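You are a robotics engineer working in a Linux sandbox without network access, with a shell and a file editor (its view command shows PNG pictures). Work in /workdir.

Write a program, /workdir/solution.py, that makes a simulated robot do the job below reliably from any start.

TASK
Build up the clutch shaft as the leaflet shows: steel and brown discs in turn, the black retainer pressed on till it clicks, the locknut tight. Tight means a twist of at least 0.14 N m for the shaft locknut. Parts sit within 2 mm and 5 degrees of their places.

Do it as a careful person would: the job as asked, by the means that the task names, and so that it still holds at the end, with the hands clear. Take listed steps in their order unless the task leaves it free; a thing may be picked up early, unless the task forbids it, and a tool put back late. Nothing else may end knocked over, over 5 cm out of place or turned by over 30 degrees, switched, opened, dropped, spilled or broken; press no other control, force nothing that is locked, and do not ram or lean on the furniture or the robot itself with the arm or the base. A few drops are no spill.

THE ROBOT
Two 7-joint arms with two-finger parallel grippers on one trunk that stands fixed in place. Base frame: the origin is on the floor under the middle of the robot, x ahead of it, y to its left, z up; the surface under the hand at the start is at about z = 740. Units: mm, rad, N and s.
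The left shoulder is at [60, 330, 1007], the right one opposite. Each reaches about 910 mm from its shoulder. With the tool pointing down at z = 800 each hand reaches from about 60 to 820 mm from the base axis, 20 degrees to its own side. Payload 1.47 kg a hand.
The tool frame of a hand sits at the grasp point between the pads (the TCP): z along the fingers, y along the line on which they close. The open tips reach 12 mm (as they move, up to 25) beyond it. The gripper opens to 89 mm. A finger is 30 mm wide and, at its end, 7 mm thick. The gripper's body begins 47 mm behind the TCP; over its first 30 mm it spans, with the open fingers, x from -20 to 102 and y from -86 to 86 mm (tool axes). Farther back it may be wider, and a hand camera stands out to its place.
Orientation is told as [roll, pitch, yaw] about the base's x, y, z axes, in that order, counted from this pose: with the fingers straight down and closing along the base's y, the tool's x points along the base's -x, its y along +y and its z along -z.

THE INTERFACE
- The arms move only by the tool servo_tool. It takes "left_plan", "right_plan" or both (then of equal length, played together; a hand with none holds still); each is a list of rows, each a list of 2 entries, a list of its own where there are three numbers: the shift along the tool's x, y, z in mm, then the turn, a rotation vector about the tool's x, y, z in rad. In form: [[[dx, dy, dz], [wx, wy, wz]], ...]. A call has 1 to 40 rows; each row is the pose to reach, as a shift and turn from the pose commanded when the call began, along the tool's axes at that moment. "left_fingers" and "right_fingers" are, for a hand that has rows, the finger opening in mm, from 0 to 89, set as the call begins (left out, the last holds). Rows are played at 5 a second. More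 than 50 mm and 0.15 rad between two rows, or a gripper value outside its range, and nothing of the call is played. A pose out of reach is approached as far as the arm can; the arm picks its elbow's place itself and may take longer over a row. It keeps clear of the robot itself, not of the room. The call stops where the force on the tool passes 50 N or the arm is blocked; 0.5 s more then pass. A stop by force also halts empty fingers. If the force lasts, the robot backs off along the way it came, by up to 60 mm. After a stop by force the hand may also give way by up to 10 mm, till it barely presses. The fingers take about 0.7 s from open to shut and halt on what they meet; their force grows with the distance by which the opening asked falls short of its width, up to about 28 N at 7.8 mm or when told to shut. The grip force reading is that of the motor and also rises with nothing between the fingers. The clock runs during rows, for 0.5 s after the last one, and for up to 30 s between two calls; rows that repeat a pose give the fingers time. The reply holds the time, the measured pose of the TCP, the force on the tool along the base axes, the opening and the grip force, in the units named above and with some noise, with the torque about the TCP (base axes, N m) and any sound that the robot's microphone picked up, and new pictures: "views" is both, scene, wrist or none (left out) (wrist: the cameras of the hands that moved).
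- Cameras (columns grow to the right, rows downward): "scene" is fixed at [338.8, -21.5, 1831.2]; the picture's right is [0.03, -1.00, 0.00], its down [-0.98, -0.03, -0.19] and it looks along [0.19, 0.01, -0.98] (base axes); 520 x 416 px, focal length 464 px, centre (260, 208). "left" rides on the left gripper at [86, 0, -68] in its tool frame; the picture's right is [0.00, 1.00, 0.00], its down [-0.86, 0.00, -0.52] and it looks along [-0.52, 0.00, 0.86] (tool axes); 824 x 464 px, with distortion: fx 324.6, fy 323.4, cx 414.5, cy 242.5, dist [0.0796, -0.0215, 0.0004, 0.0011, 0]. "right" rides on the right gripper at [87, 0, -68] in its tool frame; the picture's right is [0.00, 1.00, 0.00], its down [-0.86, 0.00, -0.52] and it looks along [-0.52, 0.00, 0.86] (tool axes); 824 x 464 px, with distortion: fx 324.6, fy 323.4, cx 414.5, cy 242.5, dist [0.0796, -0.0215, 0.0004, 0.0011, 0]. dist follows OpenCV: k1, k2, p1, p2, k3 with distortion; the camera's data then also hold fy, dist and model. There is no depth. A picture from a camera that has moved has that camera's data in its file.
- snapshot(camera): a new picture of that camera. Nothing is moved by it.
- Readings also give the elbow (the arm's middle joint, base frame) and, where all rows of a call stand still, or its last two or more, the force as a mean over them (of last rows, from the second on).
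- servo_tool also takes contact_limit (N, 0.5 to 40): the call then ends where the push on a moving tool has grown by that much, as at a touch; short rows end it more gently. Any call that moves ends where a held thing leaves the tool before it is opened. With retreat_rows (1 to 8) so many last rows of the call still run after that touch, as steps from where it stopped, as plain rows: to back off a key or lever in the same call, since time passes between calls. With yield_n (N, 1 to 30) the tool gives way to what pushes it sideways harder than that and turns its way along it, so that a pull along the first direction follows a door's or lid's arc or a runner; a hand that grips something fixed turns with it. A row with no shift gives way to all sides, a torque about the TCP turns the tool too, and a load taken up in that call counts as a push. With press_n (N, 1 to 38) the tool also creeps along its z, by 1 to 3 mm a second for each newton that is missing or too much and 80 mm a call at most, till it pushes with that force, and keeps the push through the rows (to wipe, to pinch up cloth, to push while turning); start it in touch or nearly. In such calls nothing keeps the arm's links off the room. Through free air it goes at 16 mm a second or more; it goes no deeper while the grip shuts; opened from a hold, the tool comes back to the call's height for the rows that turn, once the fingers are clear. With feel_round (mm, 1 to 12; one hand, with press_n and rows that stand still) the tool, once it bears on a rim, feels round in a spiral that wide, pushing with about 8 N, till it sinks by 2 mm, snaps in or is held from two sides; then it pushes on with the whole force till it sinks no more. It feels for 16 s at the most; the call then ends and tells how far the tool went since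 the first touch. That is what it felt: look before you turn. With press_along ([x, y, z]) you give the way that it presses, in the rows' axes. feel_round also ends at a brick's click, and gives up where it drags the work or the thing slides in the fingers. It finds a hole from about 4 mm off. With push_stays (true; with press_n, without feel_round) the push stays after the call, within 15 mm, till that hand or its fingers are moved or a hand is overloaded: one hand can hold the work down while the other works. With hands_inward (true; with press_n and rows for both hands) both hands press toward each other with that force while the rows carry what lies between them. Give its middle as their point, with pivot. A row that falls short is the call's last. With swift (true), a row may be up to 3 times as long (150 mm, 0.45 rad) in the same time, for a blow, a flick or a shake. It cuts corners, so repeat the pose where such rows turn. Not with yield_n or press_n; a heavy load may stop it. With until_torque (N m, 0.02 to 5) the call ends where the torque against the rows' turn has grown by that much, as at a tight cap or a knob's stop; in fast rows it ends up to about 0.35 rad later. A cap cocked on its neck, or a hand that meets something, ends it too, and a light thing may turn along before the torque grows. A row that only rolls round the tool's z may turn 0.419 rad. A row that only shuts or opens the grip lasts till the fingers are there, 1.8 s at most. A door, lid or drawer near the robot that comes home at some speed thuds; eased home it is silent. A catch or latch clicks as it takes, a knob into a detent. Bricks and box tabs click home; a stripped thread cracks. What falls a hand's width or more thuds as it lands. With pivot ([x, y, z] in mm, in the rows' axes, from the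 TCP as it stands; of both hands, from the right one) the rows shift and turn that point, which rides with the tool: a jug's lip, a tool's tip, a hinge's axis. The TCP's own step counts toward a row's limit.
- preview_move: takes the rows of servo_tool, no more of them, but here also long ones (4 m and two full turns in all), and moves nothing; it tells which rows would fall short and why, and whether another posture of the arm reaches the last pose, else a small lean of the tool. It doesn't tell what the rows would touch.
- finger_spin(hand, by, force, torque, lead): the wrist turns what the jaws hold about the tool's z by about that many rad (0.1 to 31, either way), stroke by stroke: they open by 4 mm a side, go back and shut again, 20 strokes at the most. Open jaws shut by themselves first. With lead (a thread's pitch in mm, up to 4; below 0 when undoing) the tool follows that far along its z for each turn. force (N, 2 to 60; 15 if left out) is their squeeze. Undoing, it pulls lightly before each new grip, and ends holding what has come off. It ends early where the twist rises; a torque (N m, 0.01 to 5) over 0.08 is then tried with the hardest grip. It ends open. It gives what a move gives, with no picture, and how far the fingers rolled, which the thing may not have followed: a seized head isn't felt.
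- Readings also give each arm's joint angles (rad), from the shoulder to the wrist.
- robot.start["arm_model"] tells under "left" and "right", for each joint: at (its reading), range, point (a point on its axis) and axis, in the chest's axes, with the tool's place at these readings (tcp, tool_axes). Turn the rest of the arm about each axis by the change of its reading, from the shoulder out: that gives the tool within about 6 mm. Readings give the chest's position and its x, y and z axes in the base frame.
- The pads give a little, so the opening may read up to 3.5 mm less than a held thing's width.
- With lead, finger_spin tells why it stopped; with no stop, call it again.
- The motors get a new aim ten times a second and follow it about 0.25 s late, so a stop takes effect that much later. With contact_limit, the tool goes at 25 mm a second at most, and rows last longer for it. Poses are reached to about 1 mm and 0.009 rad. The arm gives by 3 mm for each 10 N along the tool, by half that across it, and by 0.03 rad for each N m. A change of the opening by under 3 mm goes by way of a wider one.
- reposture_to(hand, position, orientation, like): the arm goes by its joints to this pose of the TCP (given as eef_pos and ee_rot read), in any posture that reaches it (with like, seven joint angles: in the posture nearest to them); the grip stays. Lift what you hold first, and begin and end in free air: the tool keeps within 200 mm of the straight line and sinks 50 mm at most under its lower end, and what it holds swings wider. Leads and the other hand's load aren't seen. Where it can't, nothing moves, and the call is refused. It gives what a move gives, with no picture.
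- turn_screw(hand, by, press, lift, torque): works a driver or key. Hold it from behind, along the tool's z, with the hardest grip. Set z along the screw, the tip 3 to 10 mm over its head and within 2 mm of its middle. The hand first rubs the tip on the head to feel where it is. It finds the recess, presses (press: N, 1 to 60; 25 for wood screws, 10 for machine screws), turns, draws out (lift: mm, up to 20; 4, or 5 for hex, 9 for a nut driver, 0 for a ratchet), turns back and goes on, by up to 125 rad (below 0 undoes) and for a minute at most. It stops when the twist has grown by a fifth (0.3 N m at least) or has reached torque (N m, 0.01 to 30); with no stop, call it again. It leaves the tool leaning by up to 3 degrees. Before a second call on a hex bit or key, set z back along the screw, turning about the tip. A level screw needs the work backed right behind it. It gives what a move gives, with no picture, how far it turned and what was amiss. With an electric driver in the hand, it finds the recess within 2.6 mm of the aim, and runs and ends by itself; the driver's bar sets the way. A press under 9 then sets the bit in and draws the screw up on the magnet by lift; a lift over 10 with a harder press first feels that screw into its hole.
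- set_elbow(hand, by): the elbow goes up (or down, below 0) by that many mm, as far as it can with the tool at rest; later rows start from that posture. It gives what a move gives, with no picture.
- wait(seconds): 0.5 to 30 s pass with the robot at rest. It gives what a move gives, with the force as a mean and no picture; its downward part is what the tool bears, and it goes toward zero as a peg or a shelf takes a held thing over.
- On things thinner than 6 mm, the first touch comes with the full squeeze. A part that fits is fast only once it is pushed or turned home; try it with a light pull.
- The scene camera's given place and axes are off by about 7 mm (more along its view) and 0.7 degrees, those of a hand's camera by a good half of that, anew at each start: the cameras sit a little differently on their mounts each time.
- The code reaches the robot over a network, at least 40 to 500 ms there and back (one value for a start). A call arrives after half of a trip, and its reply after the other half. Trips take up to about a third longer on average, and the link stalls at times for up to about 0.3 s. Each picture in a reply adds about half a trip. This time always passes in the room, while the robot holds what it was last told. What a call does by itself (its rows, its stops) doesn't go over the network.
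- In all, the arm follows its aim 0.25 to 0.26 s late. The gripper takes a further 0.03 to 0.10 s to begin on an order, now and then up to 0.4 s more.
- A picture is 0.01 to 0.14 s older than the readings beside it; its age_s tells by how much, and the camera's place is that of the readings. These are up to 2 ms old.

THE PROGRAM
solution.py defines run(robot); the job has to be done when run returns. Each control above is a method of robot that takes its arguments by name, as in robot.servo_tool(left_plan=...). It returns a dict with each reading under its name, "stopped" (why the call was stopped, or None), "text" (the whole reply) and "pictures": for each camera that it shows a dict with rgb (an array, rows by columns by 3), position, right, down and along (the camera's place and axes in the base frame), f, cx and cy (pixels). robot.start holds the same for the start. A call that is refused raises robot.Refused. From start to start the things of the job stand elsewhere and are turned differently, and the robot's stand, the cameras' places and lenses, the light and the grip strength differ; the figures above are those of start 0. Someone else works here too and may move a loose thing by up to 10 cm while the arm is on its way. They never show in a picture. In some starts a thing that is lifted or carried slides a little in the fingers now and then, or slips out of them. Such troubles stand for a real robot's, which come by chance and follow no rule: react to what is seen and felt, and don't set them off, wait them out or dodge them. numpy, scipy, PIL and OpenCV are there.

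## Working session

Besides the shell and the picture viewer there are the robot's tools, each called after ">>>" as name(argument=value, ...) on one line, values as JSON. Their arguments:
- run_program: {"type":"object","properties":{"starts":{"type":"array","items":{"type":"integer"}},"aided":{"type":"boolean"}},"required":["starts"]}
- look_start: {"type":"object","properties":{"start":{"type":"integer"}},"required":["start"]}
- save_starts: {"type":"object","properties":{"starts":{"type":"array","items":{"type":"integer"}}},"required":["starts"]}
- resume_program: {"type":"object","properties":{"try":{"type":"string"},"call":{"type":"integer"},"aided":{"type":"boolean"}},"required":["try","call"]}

Start 0 reads:
time_s: 0.0
left_eef_pos: [416.5, 202.0, 1024.0]
left_ee_rot: [0.0, 0.0, 0.0]
left_contact_force: [-0.2, -0.3, 0.2]
left_torque: [0.0, 0.04, 0.04]
left_grip_width: 89.3
left_grasp_force: 0.2
left_joint angles: [0.667, -0.351, -0.278, 2.215, -0.099, 1.267, -2.707]
left_elbow: [28.4, 375.6, 1297.1]
right_eef_pos: [397.7, -236.5, 1055.2]
right_ee_rot: [0.0, 0.0, 0.0]
right_contact_force: [0.3, -0.1, -0.4]
right_torque: [0.0, 0.0, 0.01]
right_grip_width: 88.9
right_grasp_force: 0.0
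right_joint angles: [1.323, -0.684, -0.764, 2.185, -0.454, 1.496, -2.423]
right_elbow: [57.1, -491.1, 1257.7]
chest position: [0.1, 0.1, 1007.0]
chest axes: [[1.0, 0.0004, 0.0], [-0.0004, 1.0, 0.0], [0.0, 0.0, 1.0]]
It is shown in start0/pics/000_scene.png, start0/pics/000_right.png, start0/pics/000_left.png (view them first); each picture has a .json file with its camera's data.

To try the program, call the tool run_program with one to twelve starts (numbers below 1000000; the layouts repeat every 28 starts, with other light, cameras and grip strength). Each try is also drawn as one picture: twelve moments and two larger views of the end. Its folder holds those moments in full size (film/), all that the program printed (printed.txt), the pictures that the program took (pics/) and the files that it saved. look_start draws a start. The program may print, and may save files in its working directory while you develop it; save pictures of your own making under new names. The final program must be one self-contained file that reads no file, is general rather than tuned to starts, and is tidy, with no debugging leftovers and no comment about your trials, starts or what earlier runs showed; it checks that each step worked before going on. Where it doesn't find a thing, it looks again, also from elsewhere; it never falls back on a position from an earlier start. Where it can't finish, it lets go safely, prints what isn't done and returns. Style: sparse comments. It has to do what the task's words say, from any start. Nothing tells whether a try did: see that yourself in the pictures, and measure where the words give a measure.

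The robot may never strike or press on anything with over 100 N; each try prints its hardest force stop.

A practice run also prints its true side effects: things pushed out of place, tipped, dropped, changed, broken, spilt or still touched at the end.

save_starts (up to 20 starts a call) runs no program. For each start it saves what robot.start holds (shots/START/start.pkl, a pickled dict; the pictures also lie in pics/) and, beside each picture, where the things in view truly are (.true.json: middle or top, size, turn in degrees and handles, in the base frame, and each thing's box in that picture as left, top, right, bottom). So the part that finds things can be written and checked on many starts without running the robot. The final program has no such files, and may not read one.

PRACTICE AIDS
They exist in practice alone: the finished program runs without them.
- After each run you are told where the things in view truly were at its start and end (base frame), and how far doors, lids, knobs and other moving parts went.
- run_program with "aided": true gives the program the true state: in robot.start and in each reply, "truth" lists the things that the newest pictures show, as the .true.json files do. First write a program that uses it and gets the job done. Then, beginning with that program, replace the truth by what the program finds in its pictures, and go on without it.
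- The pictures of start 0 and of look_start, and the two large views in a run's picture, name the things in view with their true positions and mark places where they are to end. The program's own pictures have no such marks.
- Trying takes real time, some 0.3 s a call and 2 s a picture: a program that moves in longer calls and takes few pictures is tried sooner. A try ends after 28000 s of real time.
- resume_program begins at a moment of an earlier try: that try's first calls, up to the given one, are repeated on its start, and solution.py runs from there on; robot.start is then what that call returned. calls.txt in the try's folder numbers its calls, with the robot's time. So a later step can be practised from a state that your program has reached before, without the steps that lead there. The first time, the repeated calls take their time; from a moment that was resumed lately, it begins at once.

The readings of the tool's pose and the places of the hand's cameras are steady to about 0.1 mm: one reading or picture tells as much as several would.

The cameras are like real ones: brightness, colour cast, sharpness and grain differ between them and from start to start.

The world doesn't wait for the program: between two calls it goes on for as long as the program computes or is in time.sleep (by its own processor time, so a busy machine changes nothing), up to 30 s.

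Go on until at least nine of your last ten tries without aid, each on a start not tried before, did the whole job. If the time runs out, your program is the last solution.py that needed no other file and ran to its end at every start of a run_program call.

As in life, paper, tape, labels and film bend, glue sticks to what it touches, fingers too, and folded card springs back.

```bash
cd /workdir; ls -laR . | head -50; cat start0/pics/*.json
```

```text
.:
total 16
drwxr-xr-x  4 agent agent 4096 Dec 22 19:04 .
drwxr-xr-x 22 root  root  4096 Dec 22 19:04 ..
drwxr-xr-x  2 agent agent 4096 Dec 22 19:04 pics
drwxr-xr-x  3 agent agent 4096 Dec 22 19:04 start0

./pics:
total 8
drwxr-xr-x 2 agent agent 4096 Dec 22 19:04 .
drwxr-xr-x 4 agent agent 4096 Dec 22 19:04 ..

./start0:
total 12
drwxr-xr-x 3 agent agent 4096 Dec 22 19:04 .
drwxr-xr-x 4 agent agent 4096 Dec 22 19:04 ..
drwxr-xr-x 2 agent agent 4096 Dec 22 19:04 pics

./start0/pics:
total 1228
drwxr-xr-x 2 agent agent   4096 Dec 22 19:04 .
drwxr-xr-x 3 agent agent   4096 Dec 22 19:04 ..
-rw-r--r-- 1 agent agent    272 Jan  1  1970 000_left.json
-rw-r--r-- 1 agent agent 446909 Jan  1  1970 000_left.png
-rw-r--r-- 1 agent agent    273 Jan  1  1970 000_right.json
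-rw-r--r-- 1 agent agent 454306 Jan  1  1970 000_right.png
-rw-r--r-- 1 agent agent    196 Jan  1  1970 000_scene.json
-rw-r--r-- 1 agent agent 328842 Jan  1  1970 000_scene.png
{"position": [330.1, 202.5, 1092.3], "right": [-0.0013, 1.0, -0.0004], "down": [0.8561, 0.0013, 0.5169], "along": [0.5169, 0.0003, -0.8561], "f": 324.6, "cx": 414.5, "cy": 242.5, "fy": 323.4, "dist": [0.0796, -0.0215, 0.0004, 0.0011, 0], "model": "radial", "age_s": 0.039}{"position": [310.9, -236.3, 1123.4], "right": [-0.0013, 1.0, -0.0004], "down": [0.8557, 0.0013, 0.5175], "along": [0.5175, 0.0004, -0.8557], "f": 324.6, "cx": 414.5, "cy": 242.5, "fy": 323.4, "dist": [0.0796, -0.0215, 0.0004, 0.0011, 0], "model": "radial", "age_s": 0.039}{"position": [338.8, -21.5, 1831.2], "right": [0.0333, -0.9994, 0.0], "down": [-0.9807, -0.0327, -0.1925], "along": [0.1924, 0.0064, -0.9813], "f": 463.6, "cx": 260.0, "cy": 208.0, "age_s": 0.051}
```

View /workdir/start0/pics/000_scene.png

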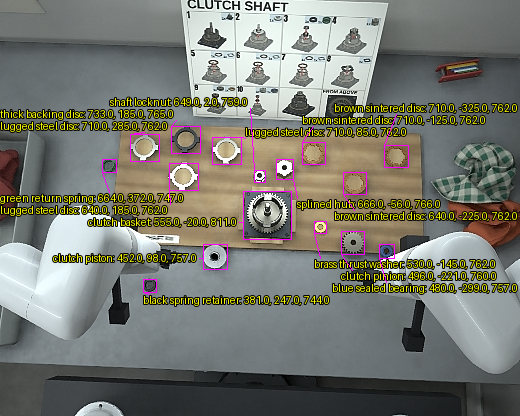

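View /workdir/start0/pics/000_right.png

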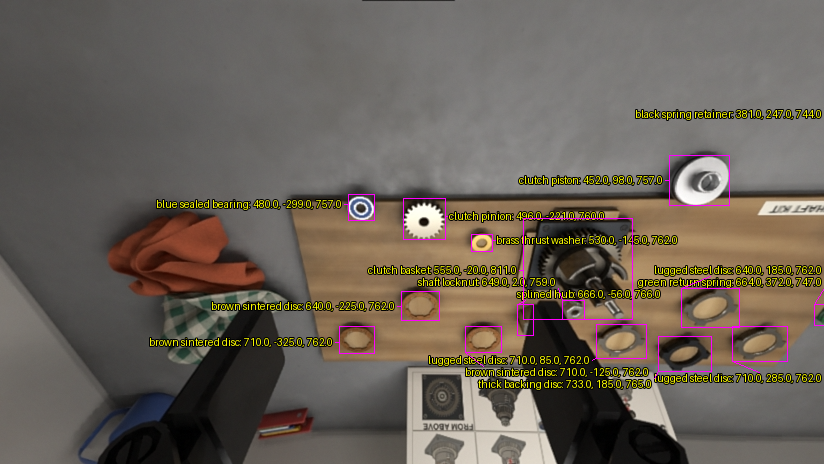

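View /workdir/start0/pics/000_left.png

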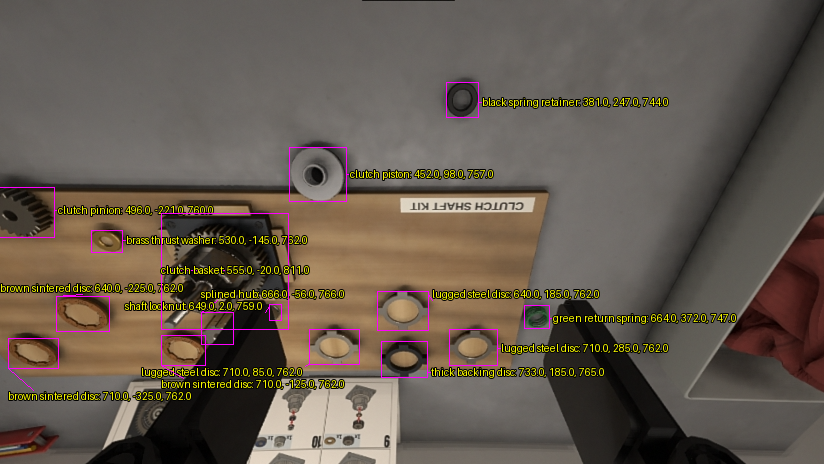

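>>> save_starts(starts=[0,1,2,3,4,5,6,7,8,9,10,11,12,13])

```text
shots/0: start.pkl, pics/000_scene.true.json, pics/000_right.true.json, pics/000_left.true.json
shots/1: start.pkl, pics/000_scene.true.json, pics/000_right.true.json, pics/000_left.true.json
shots/2: start.pkl, pics/000_scene.true.json, pics/000_right.true.json, pics/000_left.true.json
shots/3: start.pkl, pics/000_scene.true.json, pics/000_right.true.json, pics/000_left.true.json
shots/4: start.pkl, pics/000_scene.true.json, pics/000_right.true.json, pics/000_left.true.json
shots/5: start.pkl, pics/000_scene.true.json, pics/000_right.true.json, pics/000_left.true.json
shots/6: start.pkl, pics/000_scene.true.json, pics/000_right.true.json, pics/000_left.true.json
shots/7: start.pkl, pics/000_scene.true.json, pics/000_right.true.json, pics/000_left.true.json
shots/8: start.pkl, pics/000_scene.true.json, pics/000_right.true.json, pics/000_left.true.json
shots/9: start.pkl, pics/000_scene.true.json, pics/000_right.true.json, pics/000_left.true.json
shots/10: start.pkl, pics/000_scene.true.json, pics/000_right.true.json, pics/000_left.true.json
shots/11: start.pkl, pics/000_scene.true.json, pics/000_right.true.json, pics/000_left.true.json
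shots/12: start.pkl, pics/000_scene.true.json, pics/000_right.true.json, pics/000_left.true.json
shots/13: start.pkl, pics/000_scene.true.json, pics/000_right.true.json, pics/000_left.true.json
```

```bash
cd /workdir; ls -R shots | head -30; nproc; free -g; python3 -c "import cv2,scipy,numpy,PIL;print(cv2.__version__,scipy.__version__,numpy.__version__)"; python3 --version; pip list 2>/dev/null
```

```text
shots:
0
1
10
11
12
13
2
3
4
5
6
7
8
9

shots/0:
pics
start.pkl

shots/0/pics:
000_left.json
000_left.png
000_left.true.json
000_right.json
000_right.png
000_right.true.json
000_scene.json
000_scene.png
000_scene.true.json
2
               total        used        free      shared  buff/cache   available
Mem:               3           0           3           0           0           3
Swap:              0           0           0
4.12.0 1.16.1 2.3.5
Python 3.13.15
```

```bash
cd /workdir; cat shots/0/pics/000_scene.true.json; echo; python3 -c "
import pickle
s=pickle.load(open('shots/0/start.pkl','rb'))
for k,v in s.items():
    if k=='pictures':
        for c,p in v.items(): print(c,{a:(b if a!='rgb' else b.shape) for a,b in p.items()})
    else: print(k,v)
"
```

```text
{"time_s": 0.0, "things": [{"name": "clutch piston", "centre": [452.0, 98.0, 757.0], "size": [56.0, 56.0, 22.0], "yaw": 17.0, "tilt": 14, "foot_top_z": [738.0, 776.0], "box": [203, 244, 227, 269]}, {"name": "green return spring", "centre": [664.0, 372.0, 747.0], "size": [30.0, 29.0, 14.0], "yaw": 15.0, "tilt": 0, "foot_top_z": [740.0, 754.0], "box": [102, 159, 116, 172]}, {"name": "splined hub", "centre": [666.0, -56.0, 766.0], "size": [41.0, 38.0, 29.0], "yaw": 124.0, "tilt": 0, "foot_top_z": [752.0, 781.0], "box": [276, 159, 293, 179]}, {"name": "lugged steel disc", "centre": [710.0, 85.0, 762.0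], "size": [68.0, 68.0, 3.0], "yaw": -90.0, "tilt": 0, "foot_top_z": [761.0, 764.0], "box": [212, 137, 241, 164]}, {"name": "brown sintered disc", "centre": [710.0, -125.0, 762.0], "size": [55.0, 55.0, 3.0], "yaw": -90.0, "tilt": 0, "foot_top_z": [761.0, 764.0], "box": [302, 142, 325, 164]}, {"name": "lugged steel disc", "centre": [640.0, 185.0, 762.0], "size": [68.0, 68.0, 3.0], "yaw": -90.0, "tilt": 0, "foot_top_z": [761.0, 764.0], "box": [169, 163, 198, 190]}, {"name": "brown sintered disc", "centre": [640.0, -225.0, 762.0], "size": [55.0, 55.0, 3.0], "yaw": -90.0, "tilt": 0, "foot_top_z": [761.0, 764.0], "box": [343, 172, 366, 194]}, {"name": "lugged steel disc", "centre": [710.0, 285.0, 762.0], "size": [68.0, 68.0, 3.0], "yaw": -90.0, "tilt": 0, "foot_top_z": [761.0, 764.0], "box": [130, 134, 159, 161]}, {"name": "brown sintered disc", "centre": [710.0, -325.0, 762.0], "size": [55.0, 55.0, 3.0], "yaw": -90.0, "tilt": 0, "foot_top_z": [761.0, 764.0], "box": [384, 145, 408, 167]}, {"name": "thick backing disc", "centre": [733.0, 185.0, 765.0], "size": [68.0, 68.0, 8.0], "yaw": -90.0, "tilt": 0, "foot_top_z": [761.0, 769.0], "box": [171, 126, 200, 153]}, {"name": "brass thrust washer", "centre": [530.0, -145.0, 762.0], "size": [28.0, 28.0, 3.0], "yaw": -90.0, "tilt": 0, "foot_top_z": [761.0, 764.0], "box": [314, 221, 326, 233]}, {"name": "clutch pinion", "centre": [496.0, -221.0, 760.0], "size": [51.0, 51.0, 16.0], "yaw": 60.0, "tilt": 0, "foot_top_z": [752.0, 768.0], "box": [341, 231, 364, 254]}, {"name": "blue sealed bearing", "centre": [480.0, -299.0, 757.0], "size": [32.0, 32.0, 10.0], "yaw": -130.0, "tilt": 0, "foot_top_z": [752.0, 762.0], "box": [379, 244, 394, 258]}, {"name": "black spring retainer", "centre": [381.0, 247.0, 744.0], "size": [30.0, 30.0, 8.0], "yaw":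 -129.0, "tilt": 0, "foot_top_z": [740.0, 748.0], "box": [143, 279, 156, 292]}, {"name": "shaft locknut", "centre": [649.0, 2.0, 759.0], "size": [29.0, 28.0, 14.0], "yaw": -162.0, "tilt": 0, "foot_top_z": [752.0, 766.0], "box": [254, 170, 265, 182]}, {"name": "clutch basket", "centre": [555.0, -20.0, 811.0], "size": [110.0, 110.0, 118.0], "yaw": -90.0, "tilt": 0, "foot_top_z": [752.0, 870.0], "box": [243, 191, 291, 239]}]}
stopped None
text time_s: 0.0
left_eef_pos: [416.5, 202.0, 1024.0]
left_ee_rot: [0.0, 0.0, 0.0]
left_contact_force: [-0.2, -0.3, 0.2]
left_torque: [0.0, 0.04, 0.04]
left_grip_width: 89.3
left_grasp_force: 0.2
left_joint angles: [0.667, -0.351, -0.278, 2.215, -0.099, 1.267, -2.707]
left_elbow: [28.4, 375.6, 1297.1]
right_eef_pos: [397.7, -236.5, 1055.2]
right_ee_rot: [0.0, 0.0, 0.0]
right_contact_force: [0.3, -0.1, -0.4]
right_torque: [0.0, 0.0, 0.01]
right_grip_width: 88.9
right_grasp_force: 0.0
right_joint angles: [1.323, -0.684, -0.764, 2.185, -0.454, 1.496, -2.423]
right_elbow: [57.1, -491.1, 1257.7]
chest position: [0.1, 0.1, 1007.0]
chest axes: [[1.0, 0.0004, 0.0], [-0.0004, 1.0, 0.0], [0.0, 0.0, 1.0]]
time_s 0.0
left_eef_pos [416.5, 202.0, 1024.0]
left_ee_rot [0.0, 0.0, 0.0]
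left_contact_force [-0.2, -0.3, 0.2]
left_torque [0.0, 0.04, 0.04]
left_grip_width 89.3
left_grasp_force 0.2
left_joint angles [0.667, -0.351, -0.278, 2.215, -0.099, 1.267, -2.707]
left_elbow [28.4, 375.6, 1297.1]
right_eef_pos [397.7, -236.5, 1055.2]
right_ee_rot [0.0, 0.0, 0.0]
right_contact_force [0.3, -0.1, -0.4]
right_torque [0.0, 0.0, 0.01]
right_grip_width 88.9
right_grasp_force 0.0
right_joint angles [1.323, -0.684, -0.764, 2.185, -0.454, 1.496, -2.423]
right_elbow [57.1, -491.1, 1257.7]
chest position [0.1, 0.1, 1007.0]
chest axes [[1.0, 0.0004, 0.0], [-0.0004, 1.0, 0.0], [0.0, 0.0, 1.0]]
scene {'position': array([ 338.8,  -21.5, 1831.2]), 'right': array([ 0.0333, -0.9994,  0.    ]), 'down': array([-0.9807, -0.0327, -0.1925]), 'along': array([ 0.1924,  0.0064, -0.9813]), 'f': 463.6, 'cx': 260.0, 'cy': 208.0, 'age_s': 0.051, 'rgb': (416, 520, 3)}
right {'position': array([ 310.9, -236.3, 1123.4]), 'right': array([-1.3e-03,  1.0e+00, -4.0e-04]), 'down': array([0.8557, 0.0013, 0.5175]), 'along': array([ 5.175e-01,  4.000e-04, -8.557e-01]), 'f': 324.6, 'cx': 414.5, 'cy': 242.5, 'fy': 323.4, 'dist': array([ 0.0796, -0.0215,  0.0004,  0.0011,  0.    ]), 'model': 'radial', 'age_s': 0.039, 'rgb': (464, 824, 3)}
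left {'position': array([ 330.1,  202.5, 1092.3]), 'right': array([-1.3e-03,  1.0e+00, -4.0e-04]), 'down': array([0.8561, 0.0013, 0.5169]), 'along': array([ 5.169e-01,  3.000e-04, -8.561e-01]), 'f': 324.6, 'cx': 414.5, 'cy': 242.5, 'fy': 323.4, 'dist': array([ 0.0796, -0.0215,  0.0004,  0.0011,  0.    ]), 'model': 'radial', 'age_s': 0.039, 'rgb': (464, 824, 3)}
arm_model {'left': {'at': [0.66654, -0.35064, -0.27751, 2.21395, -0.09879, 1.26746, -2.70648], 'range': [[-3.05433, 3.05433], [-2.02458, 2.05949], [-3.05433, 3.05433], [-0.05236, 3.15905], [-3.05433, 3.05433], [-1.65806, 3.10669], [-3.05433, 3.05433]], 'point': [[60.0, 330.0, 0.0], [60.0, 330.0, 0.0], [-19.1, 392.2, 275.2], [27.0, 374.2, 292.5], [347.6, 233.7, 263.8], [347.6, 233.7, 263.8], [416.5, 201.7, 166.7]], 'axis': [[0.0, 0.0, -1.0], [0.6183, 0.7859, 0.0], [0.27, -0.2124, -0.9391], [0.3925, 0.9149, -0.0941], [-0.8655, 0.402, 0.2989], [0.4213, 0.9069, 0.0], [0.0001, 0.0, 1.0]], 'slides': [False, False, False, False, False, False, False], 'tcp': [416.5, 201.7, 16.9], 'tool_axes': [[-1.0, -0.0003, 0.0001], [-0.0003, 1.0, 0.0], [-0.0001, 0.0, -1.0]]}, 'right': {'at': [1.32313, -0.68347, -0.76498, 2.18498, -0.45466, 1.49575, -2.42199], 'range': [[-3.05433, 3.05433], [-2.02458, 2.05949], [-3.05433, 3.05433], [-0.05236, 3.15905], [-3.05433, 3.05433], [-1.65806, 3.10669], [-3.05433, 3.05433]], 'point': [[60.0, -330.0, 0.0], [60.0, -330.0, 0.0], [14.6, -509.4, 227.2], [57.1, -489.8, 251.1], [340.3, -286.8, 295.0], [340.3, -286.8, 295.0], [397.5, -236.7, 198.0]], 'axis': [[0.0, 0.0, 1.0], [-0.9695, 0.2451, 0.0], [-0.1548, -0.6122, 0.7754], [-0.5678, 0.6974, 0.4373], [0.7499, 0.6573, -0.0747], [-0.6592, 0.752, -0.0007], [0.0006, -0.0003, -1.0]], 'slides': [False, False, False, False, False, False, False], 'tcp': [397.6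, -236.8, 48.2], 'tool_axes': [[-1.0, -0.0001, -0.0006], [-0.0001, 1.0, -0.0003], [0.0006, -0.0003, -1.0]]}}
```

>>> save_starts(starts=[14,15,16,17,18,19,20,21,22,23,24,25,26,27])

```text
shots/14: start.pkl, pics/000_scene.true.json, pics/000_right.true.json, pics/000_left.true.json
shots/15: start.pkl, pics/000_scene.true.json, pics/000_right.true.json, pics/000_left.true.json
shots/16: start.pkl, pics/000_scene.true.json, pics/000_right.true.json, pics/000_left.true.json
shots/17: start.pkl, pics/000_scene.true.json, pics/000_right.true.json, pics/000_left.true.json
shots/18: start.pkl, pics/000_scene.true.json, pics/000_right.true.json, pics/000_left.true.json
shots/19: start.pkl, pics/000_scene.true.json, pics/000_right.true.json, pics/000_left.true.json
shots/20: start.pkl, pics/000_scene.true.json, pics/000_right.true.json, pics/000_left.true.json
shots/21: start.pkl, pics/000_scene.true.json, pics/000_right.true.json, pics/000_left.true.json
shots/22: start.pkl, pics/000_scene.true.json, pics/000_right.true.json, pics/000_left.true.json
shots/23: start.pkl, pics/000_scene.true.json, pics/000_right.true.json, pics/000_left.true.json
shots/24: start.pkl, pics/000_scene.true.json, pics/000_right.true.json, pics/000_left.true.json
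shots/25: start.pkl, pics/000_scene.true.json, pics/000_right.true.json, pics/000_left.true.json
shots/26: start.pkl, pics/000_scene.true.json, pics/000_right.true.json, pics/000_left.true.json
shots/27: start.pkl, pics/000_scene.true.json, pics/000_right.true.json, pics/000_left.true.json
```

```bash
cd /workdir; mkdir -p dev; cat > dev/mont.py <<'E'
import sys,cv2,numpy as np
def mont(ims,cols,scale=1):
    ims=[cv2.resize(i,None,fx=scale,fy=scale,interpolation=cv2.INTER_CUBIC if scale>1 else cv2.INTER_AREA) for i in ims]
    h=max(i.shape[0] for i in ims);w=max(i.shape[1] for i in ims)
    rows=(len(ims)+cols-1)//cols
    o=np.zeros((rows*h,cols*w,3),np.uint8)
    for k,i in enumerate(ims):
        o[k//cols*h:k//cols*h+i.shape[0],k%cols*w:k%cols*w+i.shape[1]]=i
    return o
if __name__=='__main__':
    out,cols,scale=sys.argv[1],int(sys.argv[2]),float(sys.argv[3])
    cv2.imwrite(out,mont([cv2.imread(f) for f in sys.argv[4:]],cols,scale))
E
python3 dev/mont.py dev/m.png 3 1 shots/{0..8}/pics/000_scene.png
python3 - <<'E'
import json,collections
d=collections.defaultdict(list)
for s in range(28):
    t=json.load(open(f'/workdir/shots/{s}/pics/000_scene.true.json'))['things']
    print(s,len(t),'; '.join(f"{x['name'].split()[-1][:4]} {x['centre'][0]:.0f},{x['centre'][1]:.0f},{x['centre'][2]:.0f} y{x['yaw']:.0f}"+(f" T{x['tilt']}" if x['tilt'] else '') for x in t if 'disc' not in x['name']))
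    for x in t:d[x['name']].append(tuple(x['size']))
for k,v in d.items():print(k,collections.Counter(v))
E
```

```text
0 16 pist 452,98,757 y17 T14; spri 664,372,747 y15; hub 666,-56,766 y124; wash 530,-145,762 y-90; pini 496,-221,760 y60; bear 480,-299,757 y-130; reta 381,247,744 y-129; lock 649,2,759 y-162; bask 555,-20,811 y-90Traceback (most recent call last):
  File "<stdin>", line 5, in <module>
  File "<stdin>", line 5, in <genexpr>
KeyError: 'yaw'
```

View /workdir/dev/m.png

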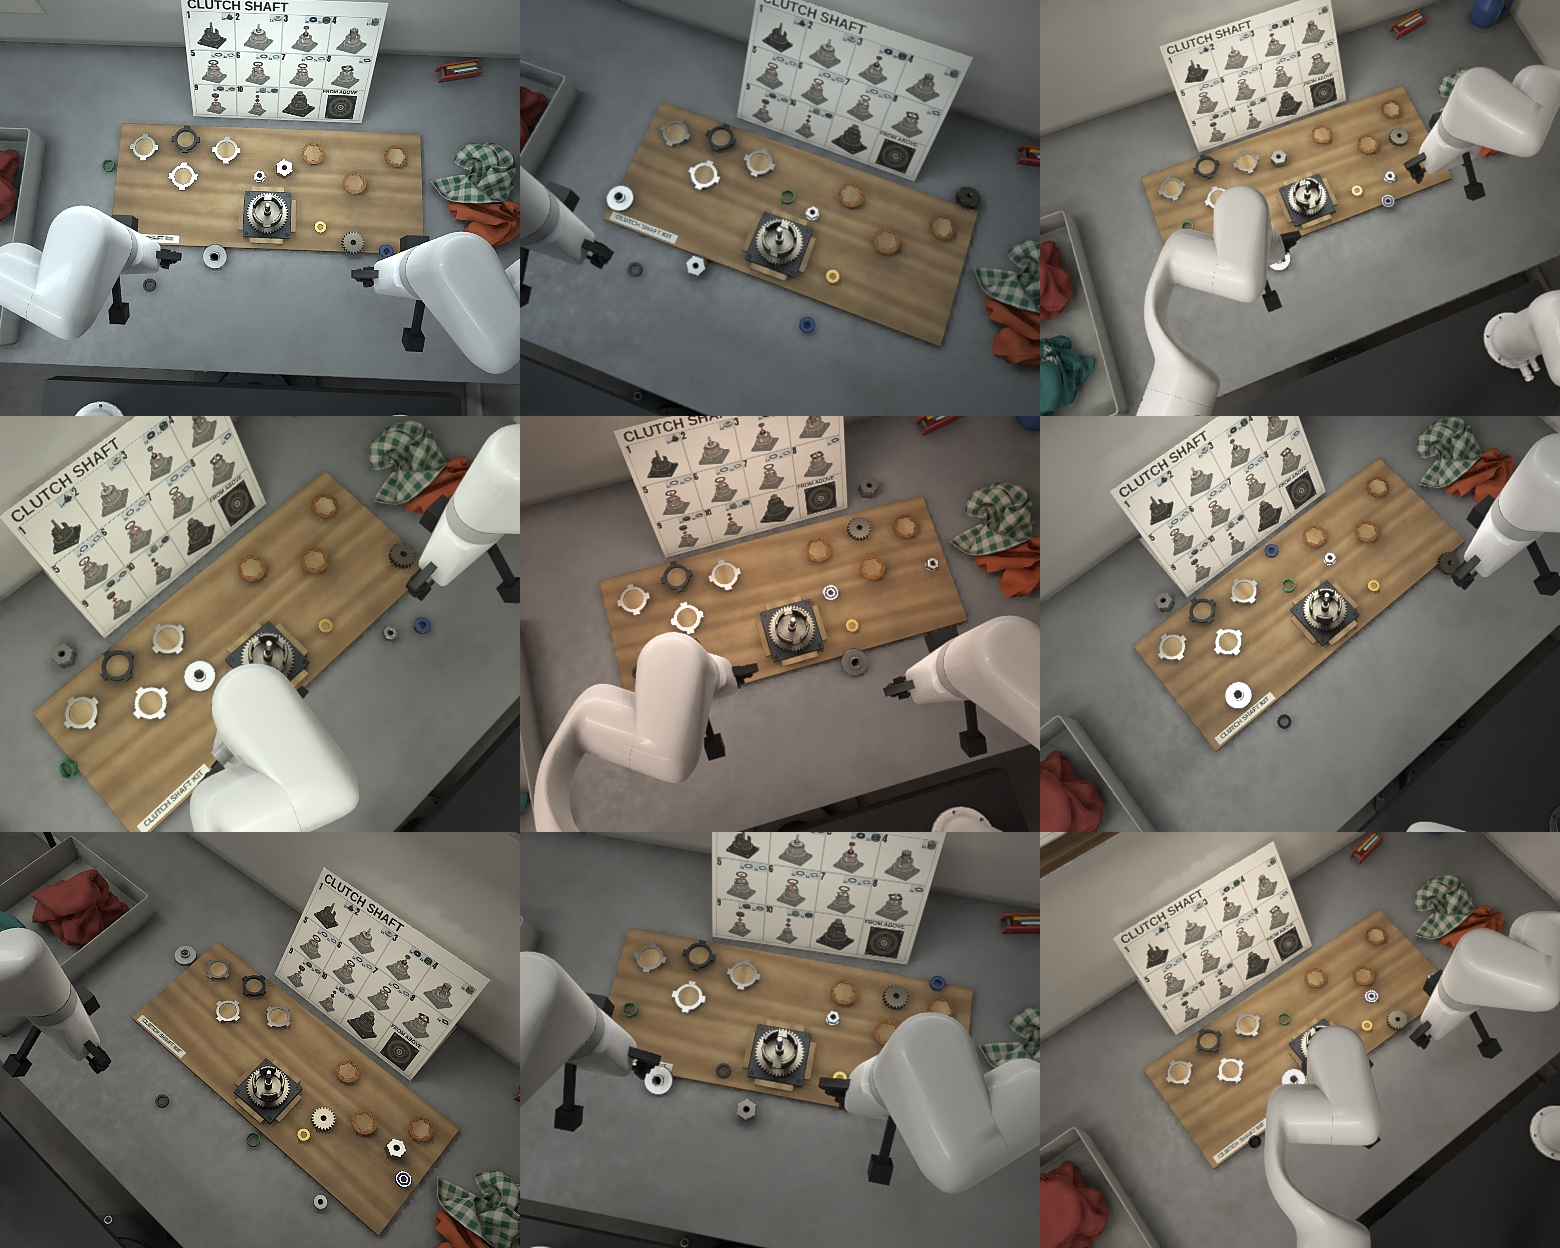

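```bash
cd /workdir; python3 - <<'E'
import json,collections,pickle
d=collections.defaultdict(list)
for s in range(28):
    T={}
    for c in ['scene','left','right']:
        t=json.load(open(f'/workdir/shots/{s}/pics/000_{c}.true.json'))['things']
        for x in t: T[(x['name'],tuple(x.get('centre',x.get('top',[0]))))]=x
    t=sorted(T.values(),key=lambda x:x['name'])
    def f(x):
        c=x.get('centre')
        return f"{x['name'].split()[-1][:4]} {c[0]:.0f},{c[1]:.0f},{c[2]:.0f} y{x.get('yaw')}"+(f" T{x['tilt']}" if x.get('tilt') else '')
    print(s,len(t),'; '.join(f(x) for x in t if 'disc' not in x['name']))
    for x in t:d[x['name']].append(tuple(x['size']))
for k,v in d.items():print(k,collections.Counter(v))
for s in range(28):
    st=pickle.load(open(f'shots/{s}/start.pkl','rb'))
    p=st['pictures']['scene']
    print(s,st['left_eef_pos'],st['left_ee_rot'],st['right_eef_pos'],st['right_ee_rot'],st['chest position'],p['position'],p['f'],p['rgb'].shape, st['pictures']['left']['f'], st['pictures']['left']['rgb'].shape)
E
```

```text
0 16 reta 381,247,744 y-129.0; bear 480,-299,757 y-130.0; wash 530,-145,762 y-90.0; bask 555,-20,811 y-90.0; pini 496,-221,760 y60.0; pist 452,98,757 y17.0 T14; spri 664,372,747 y15.0; lock 649,2,759 y-162.0; hub 666,-56,766 y124.0
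1 16 reta 402,141,744 y96.0; bear 423,-230,745 y-55.0; wash 530,-245,762 y-90.0; pini 796,-460,754 y-45.0 T16; pist 528,231,763 y-99.0; spri 658,-100,759 y71.0; clot 561,-648,758 yNone; lock 643,-161,759 y-108.0; hub 455,21,760 y150.0 T21Traceback (most recent call last):
  File "<stdin>", line 13, in <module>
KeyError: 'size'
```

```bash
cd /workdir; cat shots/1/pics/000_right.true.json; echo; python3 - <<'E'
import json,collections,pickle
d=collections.defaultdict(list)
for s in range(28):
    T={}
    for c in ['scene','left','right']:
        t=json.load(open(f'/workdir/shots/{s}/pics/000_{c}.true.json'))['things']
        for x in t:
            if 'size' in x: T[(x['name'],tuple(x.get('centre',x.get('top',[0]))))]=x
    t=sorted(T.values(),key=lambda x:x['name'])
    def f(x):
        c=x.get('centre')
        return f"{x['name'].split()[-1][:4]} {c[0]:.0f},{c[1]:.0f},{c[2]:.0f} y{x.get('yaw'):.0f}"+(f" T{x['tilt']}" if x.get('tilt') else '')
    print(s,len(t),'; '.join(f(x) for x in t if 'disc' not in x['name']))
    for x in t:d[x['name']].append(tuple(x['size']))
for k,v in d.items():print(k,collections.Counter(v))
for s in range(28):
    st=pickle.load(open(f'shots/{s}/start.pkl','rb'))
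    p=st['pictures']['scene']
    print(s,st['left_eef_pos'],st['left_ee_rot'],st['right_eef_pos'],st['right_ee_rot'],st['chest position'],p['position'],p['f'],p['rgb'].shape, st['pictures']['left']['f'], st['pictures']['left']['rgb'].shape)
E
```

```text
{"time_s": 0.0, "things": [{"name": "clutch piston", "centre": [528.0, 231.0, 763.0], "size": [56.0, 56.0, 22.0], "yaw": -99.0, "tilt": 0, "foot_top_z": [752.0, 773.0]}, {"name": "green return spring", "centre": [658.0, -100.0, 759.0], "size": [30.0, 29.0, 14.0], "yaw": 71.0, "tilt": 0, "foot_top_z": [752.0, 766.0], "box": [714, 320, 742, 339]}, {"name": "splined hub", "centre": [455.0, 21.0, 760.0], "size": [41.0, 38.0, 29.0], "yaw": 150.0, "tilt": 21, "foot_top_z": [737.0, 783.0]}, {"name": "lugged steel disc", "centre": [710.0, -15.0, 762.0], "size": [68.0, 68.0, 3.0], "yaw": -90.0, "tilt": 0, "foot_top_z": [761.0, 764.0], "box": [743, 339, 789, 368]}, {"name": "brown sintered disc", "centre": [710.0, -225.0, 762.0], "size": [55.0, 55.0, 3.0], "yaw": -90.0, "tilt": 0, "foot_top_z": [761.0, 764.0], "box": [623, 338, 658, 362]}, {"name": "lugged steel disc", "centre": [640.0, 85.0, 762.0], "size": [68.0, 68.0, 3.0], "yaw": -90.0, "tilt": 0, "foot_top_z": [761.0, 764.0], "box": [829, 309, 868, 341]}, {"name": "brown sintered disc", "centre": [640.0, -325.0, 762.0], "size": [55.0, 55.0, 3.0], "yaw": -90.0, "tilt": 0, "foot_top_z": [761.0, 764.0], "box": [576, 308, 612, 334]}, {"name": "lugged steel disc", "centre": [710.0, 185.0, 762.0], "size": [68.0, 68.0, 3.0], "yaw": -90.0, "tilt": 0, "foot_top_z": [761.0, 764.0], "box": [862, 352, 868, 368]}, {"name": "brown sintered disc", "centre": [710.0, -425.0, 762.0], "size": [55.0, 55.0, 3.0], "yaw": -90.0, "tilt": 0, "foot_top_z": [761.0, 764.0], "box": [510, 336, 540, 360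]}, {"name": "thick backing disc", "centre": [733.0, 85.0, 765.0], "size": [68.0, 68.0, 8.0], "yaw": -90.0, "tilt": 0, "foot_top_z": [761.0, 769.0], "box": [795, 350, 844, 379]}, {"name": "brass thrust washer", "centre": [530.0, -245.0, 762.0], "size": [28.0, 28.0, 3.0], "yaw": -90.0, "tilt": 0, "foot_top_z": [761.0, 764.0], "box": [658, 261, 680, 277]}, {"name": "clutch pinion", "centre": [796.0, -460.0, 754.0], "size": [51.0, 51.0, 16.0], "yaw": -45.0, "tilt": 16, "foot_top_z": [737.0, 772.0], "box": [486, 365, 515, 384]}, {"name": "blue sealed bearing", "centre": [423.0, -230.0, 745.0], "size": [32.0, 32.0, 10.0], "yaw": -55.0, "tilt": 0, "foot_top_z": [740.0, 750.0], "box": [689, 187, 722, 211]}, {"name": "black spring retainer", "centre": [402.0, 141.0, 744.0], "size": [30.0, 30.0, 8.0], "yaw": 96.0, "tilt": 0, "foot_top_z": [740.0, 748.0]}, {"name": "shaft locknut", "centre": [643.0, -161.0, 759.0], "size": [29.0, 28.0, 14.0], "yaw": -108.0, "tilt": 0, "foot_top_z": [752.0, 766.0], "box": [681, 314, 706, 332]}, {"name": "orange cloth", "centre": [561.0, -648.0, 758.0], "corners": [[500.0, -589.0, 741.0], [539.0, -722.0, 759.0], [634.0, -681.0, 746.0], [608.0, -555.0, 741.0]], "top_z": 792.0, "own_corners": [[546.0, -665.0, 741.0], [500.0, -589.0, 741.0], [581.0, -558.0, 741.0], [600.0, -723.0, 741.0]], "lies_open": 0.26, "box": [353, 241, 460, 310]}]}
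0 16 reta 381,247,744 y-129; bear 480,-299,757 y-130; wash 530,-145,762 y-90; bask 555,-20,811 y-90; pini 496,-221,760 y60; pist 452,98,757 y17 T14; spri 664,372,747 y15; lock 649,2,759 y-162; hub 666,-56,766 y124
1 15 reta 402,141,744 y96; bear 423,-230,745 y-55; wash 530,-245,762 y-90; pini 796,-460,754 y-45 T16; pist 528,231,763 y-99; spri 658,-100,759 y71; lock 643,-161,759 y-108; hub 455,21,760 y150 T21
2 16 reta 500,288,756 y-130; bear 476,-206,757 y12; wash 530,-145,762 y-90; bask 555,-20,811 y-90; pini 629,-309,760 y129; pist 441,101,751 y-115; spri 597,281,759 y-16; lock 535,-239,759 y-114; hub 684,6,766 y142
3 16 reta 436,169,744 y149; bear 408,-185,745 y-14; wash 530,-45,762 y-90; bask 555,80,811 y-90; pini 530,-259,760 y67; pist 618,189,763 y1; spri 650,461,754 y-108 T32; lock 439,-128,747 y150; hub 818,345,754 y128
4 16 reta 556,209,756 y154; bear 611,-223,757 y35; wash 530,-245,762 y-90; bask 555,-120,811 y-90; pini 733,-325,760 y-90; pist 455,-228,758 y180 T15; spri 481,72,759 y-43; lock 613,-454,759 y102; hub 822,-376,754 y69
5 15 reta 431,302,744 y59; bear 748,74,757 y82; wash 530,-45,762 y-90; pini 460,-215,756 y99 T18; pist 534,341,763 y87; spri 656,100,759 y122; lock 645,-15,759 y-18; hub 808,337,754 y-125
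6 16 reta 430,94,744 y44; bear 648,-410,757 y-87; wash 580,-195,762 y-90; bask 605,-70,811 y-90; pini 636,-204,760 y91; pist 739,333,751 y-94; spri 502,-119,747 y30; lock 498,-311,747 y-172 T180; hub 685,-360,766 y176
7 16 reta 503,83,756 y83; bear 768,-313,757 y82; wash 530,-145,762 y-90; bask 555,-20,811 y-90; pini 720,-231,760 y-112; pist 460,204,759 y-82 T17; spri 591,296,759 y12; lock 652,-112,759 y86; hub 435,22,754 y-53
8 16 reta 469,239,752 y-149 T39; bear 584,-205,757 y1; wash 530,-145,762 y-90; bask 555,-20,811 y-90; pini 496,-214,760 y105; pist 528,81,763 y91; spri 668,4,759 y113; lock 530,-361,759 y-147; hub 444,92,754 y-79
9 16 reta 676,372,744 y118; bear 397,-157,745 y4; wash 530,-145,762 y-90; bask 555,-20,811 y-90; pini 450,-254,748 y-74; pist 457,113,758 y161 T16; spri 608,307,759 y158; lock 627,-329,759 y-31; hub 706,-207,766 y107
10 16 reta 666,88,756 y-35; bear 547,112,757 y117; wash 530,-145,762 y-90; bask 555,-20,811 y-90; pini 472,-323,759 y-60 T29; pist 436,-181,751 y-87; spri 606,94,759 y10; lock 578,-341,759 y-36; hub 745,-15,766 y-26
11 16 reta 668,422,744 y-133; bear 610,-291,757 y-59; wash 530,-95,762 y-90; bask 555,30,811 y-90; pini 715,-176,760 y81; pist 433,133,751 y101; spri 650,3,759 y31; lock 448,-280,747 y-42; hub 448,-55,754 y157
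12 16 reta 547,211,756 y166; bear 814,-440,745 y149; wash 530,-245,762 y-90; bask 555,-120,811 y-90; pini 463,-354,756 y-137 T20; pist 436,191,751 y-128; spri 806,169,747 y-2; lock 514,-469,759 y-37; hub 600,2,766 y8
13 16 reta 681,9,756 y-118; bear 429,38,745 y168; wash 530,-95,762 y-90; bask 555,30,811 y-90; pini 804,-240,748 y117; pist 620,398,763 y-122; spri 466,199,754 y138 T34; lock 456,-41,747 y-4; hub 544,217,766 y-22
14 15 reta 555,284,744 y-134; bear 416,-361,745 y57; wash 530,-245,762 y-90; pini 629,-444,760 y-140; pist 682,278,757 y-135 T13; spri 544,211,759 y73; lock 561,-419,759 y85; hub 739,-310,766 y-120
15 15 reta 894,235,744 y-75; bear 623,-155,757 y132; wash 530,-145,762 y-90; pini 447,-256,748 y-113; pist 439,192,751 y108; spri 558,220,759 y-143; lock 479,-344,759 y-180; hub 789,-358,762 y-116 T25
16 16 reta 760,284,756 y-58; bear 580,-124,757 y49; wash 530,-145,762 y-90; bask 555,-20,811 y-90; pini 800,-348,748 y-79; pist 674,-8,763 y-141; spri 437,287,747 y53; lock 533,-346,759 y-75; hub 615,102,766 y117
17 16 reta 663,69,756 y-8; bear 640,-255,757 y13; wash 530,-45,762 y-90; bask 555,80,811 y-90; pini 505,-251,760 y-107; pist 445,229,751 y-151; spri 526,237,759 y-127; lock 480,-29,759 y65; hub 437,54,754 y42
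18 16 reta 477,312,756 y-132; bear 471,-273,754 y148 T49; wash 530,-145,762 y-90; bask 555,-20,811 y-90; pini 545,-350,760 y71; pist 440,-177,751 y31; spri 453,68,747 y147; lock 749,-385,759 y172; hub 454,-40,760 y-141 T21
19 16 reta 645,-70,756 y-57; bear 471,-323,755 y127 T44; wash 530,-245,762 y-90; bask 555,-120,811 y-90; pini 808,-403,748 y17; pist 592,7,763 y-84; spri 445,-239,747 y133; lock 621,-209,759 y3; hub 744,-155,766 y6
20 16 reta 629,255,753 y-79 T43; bear 780,-404,755 y60 T44; wash 530,-245,762 y-90; bask 555,-120,811 y-90; pini 733,-325,760 y-90; pist 455,-147,758 y93 T15; spri 742,259,754 y-160 T36; lock 552,-346,759 y5; hub 506,-4,766 y24
21 16 reta 688,406,756 y179; bear 530,-265,757 y171; wash 580,-45,762 y-90; bask 605,80,811 y-90; pini 656,-230,760 y-79; pist 600,423,763 y166; spri 508,330,754 y99 T90; lock 516,-205,754 y36 T49; hub 658,176,766 y-27
22 16 reta 440,66,744 y-64; bear 850,-328,745 y25; wash 530,-145,762 y-90; bask 555,-20,811 y-90; pini 461,-294,756 y160 T19; pist 736,-29,763 y-4; spri 459,330,747 y-42; lock 479,-166,759 y-135; hub 645,-131,766 y103
23 16 reta 634,412,744 y-134; bear 382,-13,745 y88; wash 530,-145,762 y-90; bask 555,-20,811 y-90; pini 561,-359,760 y149; pist 601,105,763 y83; spri 457,151,747 y-26; lock 488,-216,759 y-112; hub 562,262,766 y119
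24 16 reta 557,173,756 y-149; bear 430,27,745 y-8; wash 530,-45,762 y-90; bask 555,80,811 y-90; pini 594,-243,760 y-105; pist 690,92,763 y154; spri 480,384,759 y-168; lock 489,-136,759 y-36; hub 639,-51,766 y84
25 16 reta 633,-29,756 y-47; bear 428,-193,745 y81; wash 530,-245,762 y-90; bask 555,-120,811 y-90; pini 522,-462,760 y-176; pist 706,276,757 y26 T13; spri 593,202,759 y-100; lock 593,-430,759 y-79; hub 440,-82,754 y38
26 16 reta 860,326,744 y97; bear 585,-276,757 y-40; wash 530,-95,762 y-90; bask 555,30,811 y-90; pini 787,-282,756 y-140 T20; pist 444,-7,751 y7; spri 558,415,747 y-116; lock 534,-377,747 y-33 T180; hub 615,-67,766 y-102
27 16 reta 609,131,756 y-73; bear 606,-311,757 y0; wash 580,-195,762 y-90; bask 605,-70,811 y-90; pini 674,-378,760 y-40; pist 507,172,758 y116 T16; spri 562,317,754 y-170 T90; lock 542,-413,759 y-30; hub 512,-199,762 y64 T27
black spring retainer Counter({(30.0, 30.0, 8.0): 28})
blue sealed bearing Counter({(32.0, 32.0, 10.0): 28})
brass thrust washer Counter({(28.0, 28.0, 3.0): 28})
brown sintered disc Counter({(55.0, 55.0, 3.0): 84})
clutch basket Counter({(110.0, 110.0, 118.0): 24})
clutch pinion Counter({(51.0, 51.0, 16.0): 28})
clutch piston Counter({(56.0, 56.0, 22.0): 28})
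green return spring Counter({(30.0, 29.0, 14.0): 28})
lugged steel disc Counter({(68.0, 68.0, 3.0): 84})
shaft locknut Counter({(29.0, 28.0, 14.0): 28})
splined hub Counter({(41.0, 38.0, 29.0): 28})
thick backing disc Counter({(68.0, 68.0, 8.0): 28})
0 [416.5, 202.0, 1024.0] [0.0, 0.0, 0.0] [397.7, -236.5, 1055.2] [0.0, 0.0, 0.0] [0.1, 0.1, 1007.0] [ 338.8  -21.5 1831.2] 463.6 (416, 520, 3) 324.6 (464, 824, 3)
1 [367.8, 134.6, 1075.5] [0.0, 0.0, 0.0] [323.5, -631.8, 1107.2] [0.0, 0.0, 0.0] [-0.2, -0.1, 1007.0] [ 285.8 -229.6 1869.1] 547.0 (416, 520, 3) 324.6 (464, 824, 3)
2 [354.6, 165.8, 1104.3] [0.0, 0.0, 0.0] [403.6, -226.3, 1099.8] [0.0, 0.0, 0.002] [-0.0, -0.0, 1007.0] [  81.8  193.5 2093.9] 571.5 (416, 520, 3) 324.6 (464, 824, 3)
3 [439.0, 221.0, 1010.2] [0.0, 0.0, 0.0] [439.7, -144.5, 1015.1] [0.0, 0.0, 0.0] [0.1, -0.1, 1007.1] [ 371.7  283.1 1748.1] 571.5 (416, 520, 3) 324.6 (464, 824, 3)
4 [459.6, 54.1, 1014.5] [0.0, 0.0, 0.0] [374.7, -272.0, 1069.1] [0.0, 0.0, 0.0] [0.1, 0.2, 1007.0] [ 367.4  -37.6 1820. ] 514.3 (416, 520, 3) 324.6 (464, 824, 3)
5 [289.4, 658.5, 1034.7] [0.0, 0.0, 0.0] [382.2, -86.5, 1089.2] [0.0, 0.0, 0.0] [-0.2, -0.0, 1006.9] [ 307.1  358.2 1868.3] 520.9 (416, 520, 3) 324.6 (464, 824, 3)
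6 [366.6, 137.8, 1080.9] [0.0, 0.0, 0.0] [336.2, -619.9, 1105.7] [0.0, 0.0, 0.0] [-0.1, 0.0, 1007.0] [ 290.3 -330.  1888.1] 531.7 (416, 520, 3) 324.6 (464, 824, 3)
7 [419.0, 196.5, 1073.6] [0.0, 0.0, 0.0] [427.5, -177.7, 1081.3] [0.0, -0.002, 0.0] [-0.0, -0.1, 1006.9] [ 274.5  -61.2 1805.5] 548.7 (416, 520, 3) 324.6 (464, 824, 3)
8 [374.4, 114.5, 1107.2] [0.0, 0.0, 0.0] [366.5, -138.0, 1098.2] [0.0, 0.0, 0.0] [-0.0, -0.2, 1006.7] [ 214.   291.9 2055.8] 571.5 (416, 520, 3) 324.6 (464, 824, 3)
9 [369.8, 129.3, 1089.2] [0.0, 0.0, 0.0] [434.3, -161.1, 1047.1] [0.0, -0.001, 0.0] [-0.1, -0.2, 1006.9] [ 324.2   21.1 1829. ] 509.5 (416, 520, 3) 324.6 (464, 824, 3)
10 [370.2, 127.1, 1084.8] [0.0, 0.0, 0.0] [404.7, -224.2, 1034.1] [0.0, 0.0, 0.0] [-0.0, 0.1, 1007.1] [ 324.3  122.4 1797.9] 530.7 (416, 520, 3) 324.6 (464, 824, 3)
11 [360.0, 153.9, 1097.1] [0.0, 0.0, 0.0] [433.8, -161.1, 1043.3] [0.0, 0.0, 0.0] [0.1, 0.0, 1007.0] [ 342.2  358.3 1791.7] 530.5 (416, 520, 3) 324.6 (464, 824, 3)
12 [444.5, 129.0, 1027.1] [0.0, 0.0, 0.0] [442.8, -334.2, 1017.4] [0.0, 0.0, 0.0] [-0.3, -0.0, 1006.8] [ 353.1 -173.8 1860.9] 464.2 (416, 520, 3) 324.6 (464, 824, 3)
13 [397.7, 236.9, 1046.3] [0.0, -0.002, 0.0] [445.0, -127.0, 1019.7] [0.0, 0.0, 0.0] [0.1, -0.1, 1007.0] [ 344.9  146.  1810.5] 571.5 (416, 520, 3) 324.6 (464, 824, 3)
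14 [384.0, 565.2, 1064.9] [0.0, 0.0, 0.0] [317.6, -636.9, 1030.9] [0.002, 0.0, 0.0] [0.1, -0.1, 1006.9] [ 285.3  -70.3 1992.8] 571.5 (416, 520, 3) 324.6 (464, 824, 3)
15 [369.0, 131.4, 1083.3] [0.0, 0.0, 0.0] [443.6, -675.2, 981.8] [0.0, 0.0, 0.0] [-0.0, -0.1, 1007.3] [ 280.3 -435.4 1873.8] 533.7 (416, 520, 3) 324.6 (464, 824, 3)
16 [451.3, 218.7, 1016.0] [0.0, 0.0, 0.0] [587.4, -292.0, 1013.3] [0.0, 0.0, 0.0] [-0.0, 0.1, 1007.0] [ 189.5   68.6 2135.6] 571.5 (416, 520, 3) 324.6 (464, 824, 3)
17 [408.8, 217.1, 1073.7] [0.0, 0.0, 0.002] [441.2, -140.2, 1044.3] [0.0, 0.0, 0.0] [0.2, 0.1, 1006.9] [ 318.3 -131.7 1775.8] 525.4 (416, 520, 3) 324.6 (464, 824, 3)
18 [443.8, 131.0, 1006.0] [0.0, 0.0, 0.0] [390.6, -248.0, 1078.4] [0.0, 0.0, 0.002] [0.1, 0.2, 1007.0] [ 359.    40.  1849.9] 538.8 (416, 520, 3) 324.6 (464, 824, 3)
19 [379.8, 94.8, 1111.6] [0.0, 0.0, 0.0] [371.2, -276.2, 1111.8] [0.0, -0.002, 0.0] [0.0, -0.1, 1006.8] [ 251.   -52.4 1766.1] 571.5 (416, 520, 3) 324.6 (464, 824, 3)
20 [451.3, 102.2, 1038.6] [0.0, 0.0, 0.0] [356.6, -294.8, 1102.5] [0.002, 0.0, 0.002] [0.0, -0.0, 1007.0] [ 164.2 -716.5 1519. ] 571.5 (416, 520, 3) 324.6 (464, 824, 3)
21 [392.0, 245.9, 1068.0] [0.0, -0.002, 0.0] [447.8, -116.3, 1012.4] [0.0, 0.0, 0.0] [-0.2, 0.0, 1006.9] [ 413.9  -48.8 1779.1] 516.3 (416, 520, 3) 324.6 (464, 824, 3)
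22 [431.7, 166.9, 1053.4] [0.0, 0.0, 0.0] [422.7, -188.9, 1052.8] [0.0, -0.002, 0.0] [0.0, -0.0, 1006.9] [ 365.4  -16.5 1832.3] 571.5 (416, 520, 3) 324.6 (464, 824, 3)
23 [423.6, 186.5, 1013.3] [0.0, 0.0, 0.002] [440.3, -142.6, 1024.8] [0.0, 0.0, 0.0] [0.1, 0.0, 1007.0] [ 356.8  -42.4 1808.3] 561.3 (416, 520, 3) 324.6 (464, 824, 3)
24 [406.4, 221.8, 1103.6] [0.0, -0.002, 0.0] [379.7, -95.4, 1099.7] [0.0, 0.0, 0.0] [-0.1, 0.1, 1007.0] [ 141.5  704.8 1346.2] 517.4 (416, 520, 3) 324.6 (464, 824, 3)
25 [442.5, 135.7, 1054.2] [0.0, 0.0, 0.0] [420.2, -193.6, 1080.0] [0.0, 0.0, 0.0] [-0.1, -0.1, 1007.2] [ 205.9 -186.6 2120.2] 571.5 (416, 520, 3) 324.6 (464, 824, 3)
26 [439.3, 145.7, 1046.4] [-0.001, 0.0, 0.0] [372.1, -122.2, 1088.5] [0.0, 0.0, 0.0] [-0.1, 0.1, 1006.9] [ 273.2  173.7 1807.9] 531.3 (416, 520, 3) 324.6 (464, 824, 3)
27 [441.8, 138.4, 1026.9] [0.0, 0.0, 0.0] [331.0, -625.3, 1007.9] [0.0, 0.0, 0.0] [0.1, -0.0, 1006.9] [ 375.9 -299.5 1880.7] 513.6 (416, 520, 3) 324.6 (464, 824, 3)
```

```bash
cd /workdir; cat > dev/base.py <<'E'
import numpy as np, cv2, pickle
from scipy.spatial.transform import Rotation as Rot
R0=np.diag([-1.,1.,-1.])
def rpy(r,p,y): return Rot.from_euler('xyz',[r,p,y]).as_matrix()@R0
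class B:
    def __init__(s,robot):
        s.r=robot; s.last=robot.start; s.n=0
    def pose(s,h):
        return np.array(s.last[h+'_eef_pos'],float), rpy(*s.last[h+'_ee_rot'])
    def go(s,h,p,R=None,step=45,astep=0.14,hold=0,fingers=None,**kw):
        p0,Rc=s.pose(h)
        if R is None:R=Rc
        d=Rc.T@(np.array(p,float)-p0); w=Rot.from_matrix(Rc.T@R).as_rotvec()
        n=int(max(1,np.ceil(np.linalg.norm(d)/step),np.ceil(np.linalg.norm(w)/astep)))
        rows=[[list(d*k/n),list(w*k/n)] for k in range(1,n+1)]
        rows+=[rows[-1]]*hold
        a={h+'_plan':rows}
        if fingers is not None:a[h+'_fingers']=fingers
        s.last=s.r.servo_tool(**a,**kw)
        print(h,'go',np.round(p,1),'->',s.last[h+'_eef_pos'],s.last[h+'_ee_rot'],'F',s.last[h+'_contact_force'],'w',s.last[h+'_grip_width'],s.last['stopped'],s.last['time_s'])
        return s.last
    def snap(s,c):
        r=s.r.snapshot(camera=c); return r['pictures'][c]
E
cat dev/base.py > solution.py; cat >> solution.py <<'E'
def run(robot):
    b=B(robot)
    r=b.go('left',[330,450,1050],hold=1)
    print(r['text'])
    r=robot.snapshot(camera='scene'); print(r['text'], r.keys())
    for p,R in [([620,-60,1020],rpy(0,-0.3,0)),([720,-60,980],rpy(0,-0.3,0)),([760,50,950],rpy(0,-0.3,0)),([760,-150,950],rpy(0,-0.3,0))]:
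        b.go('right',p,R,hold=2,views='wrist')
    print(b.last['text'])
E
```

```text
(no output)
```

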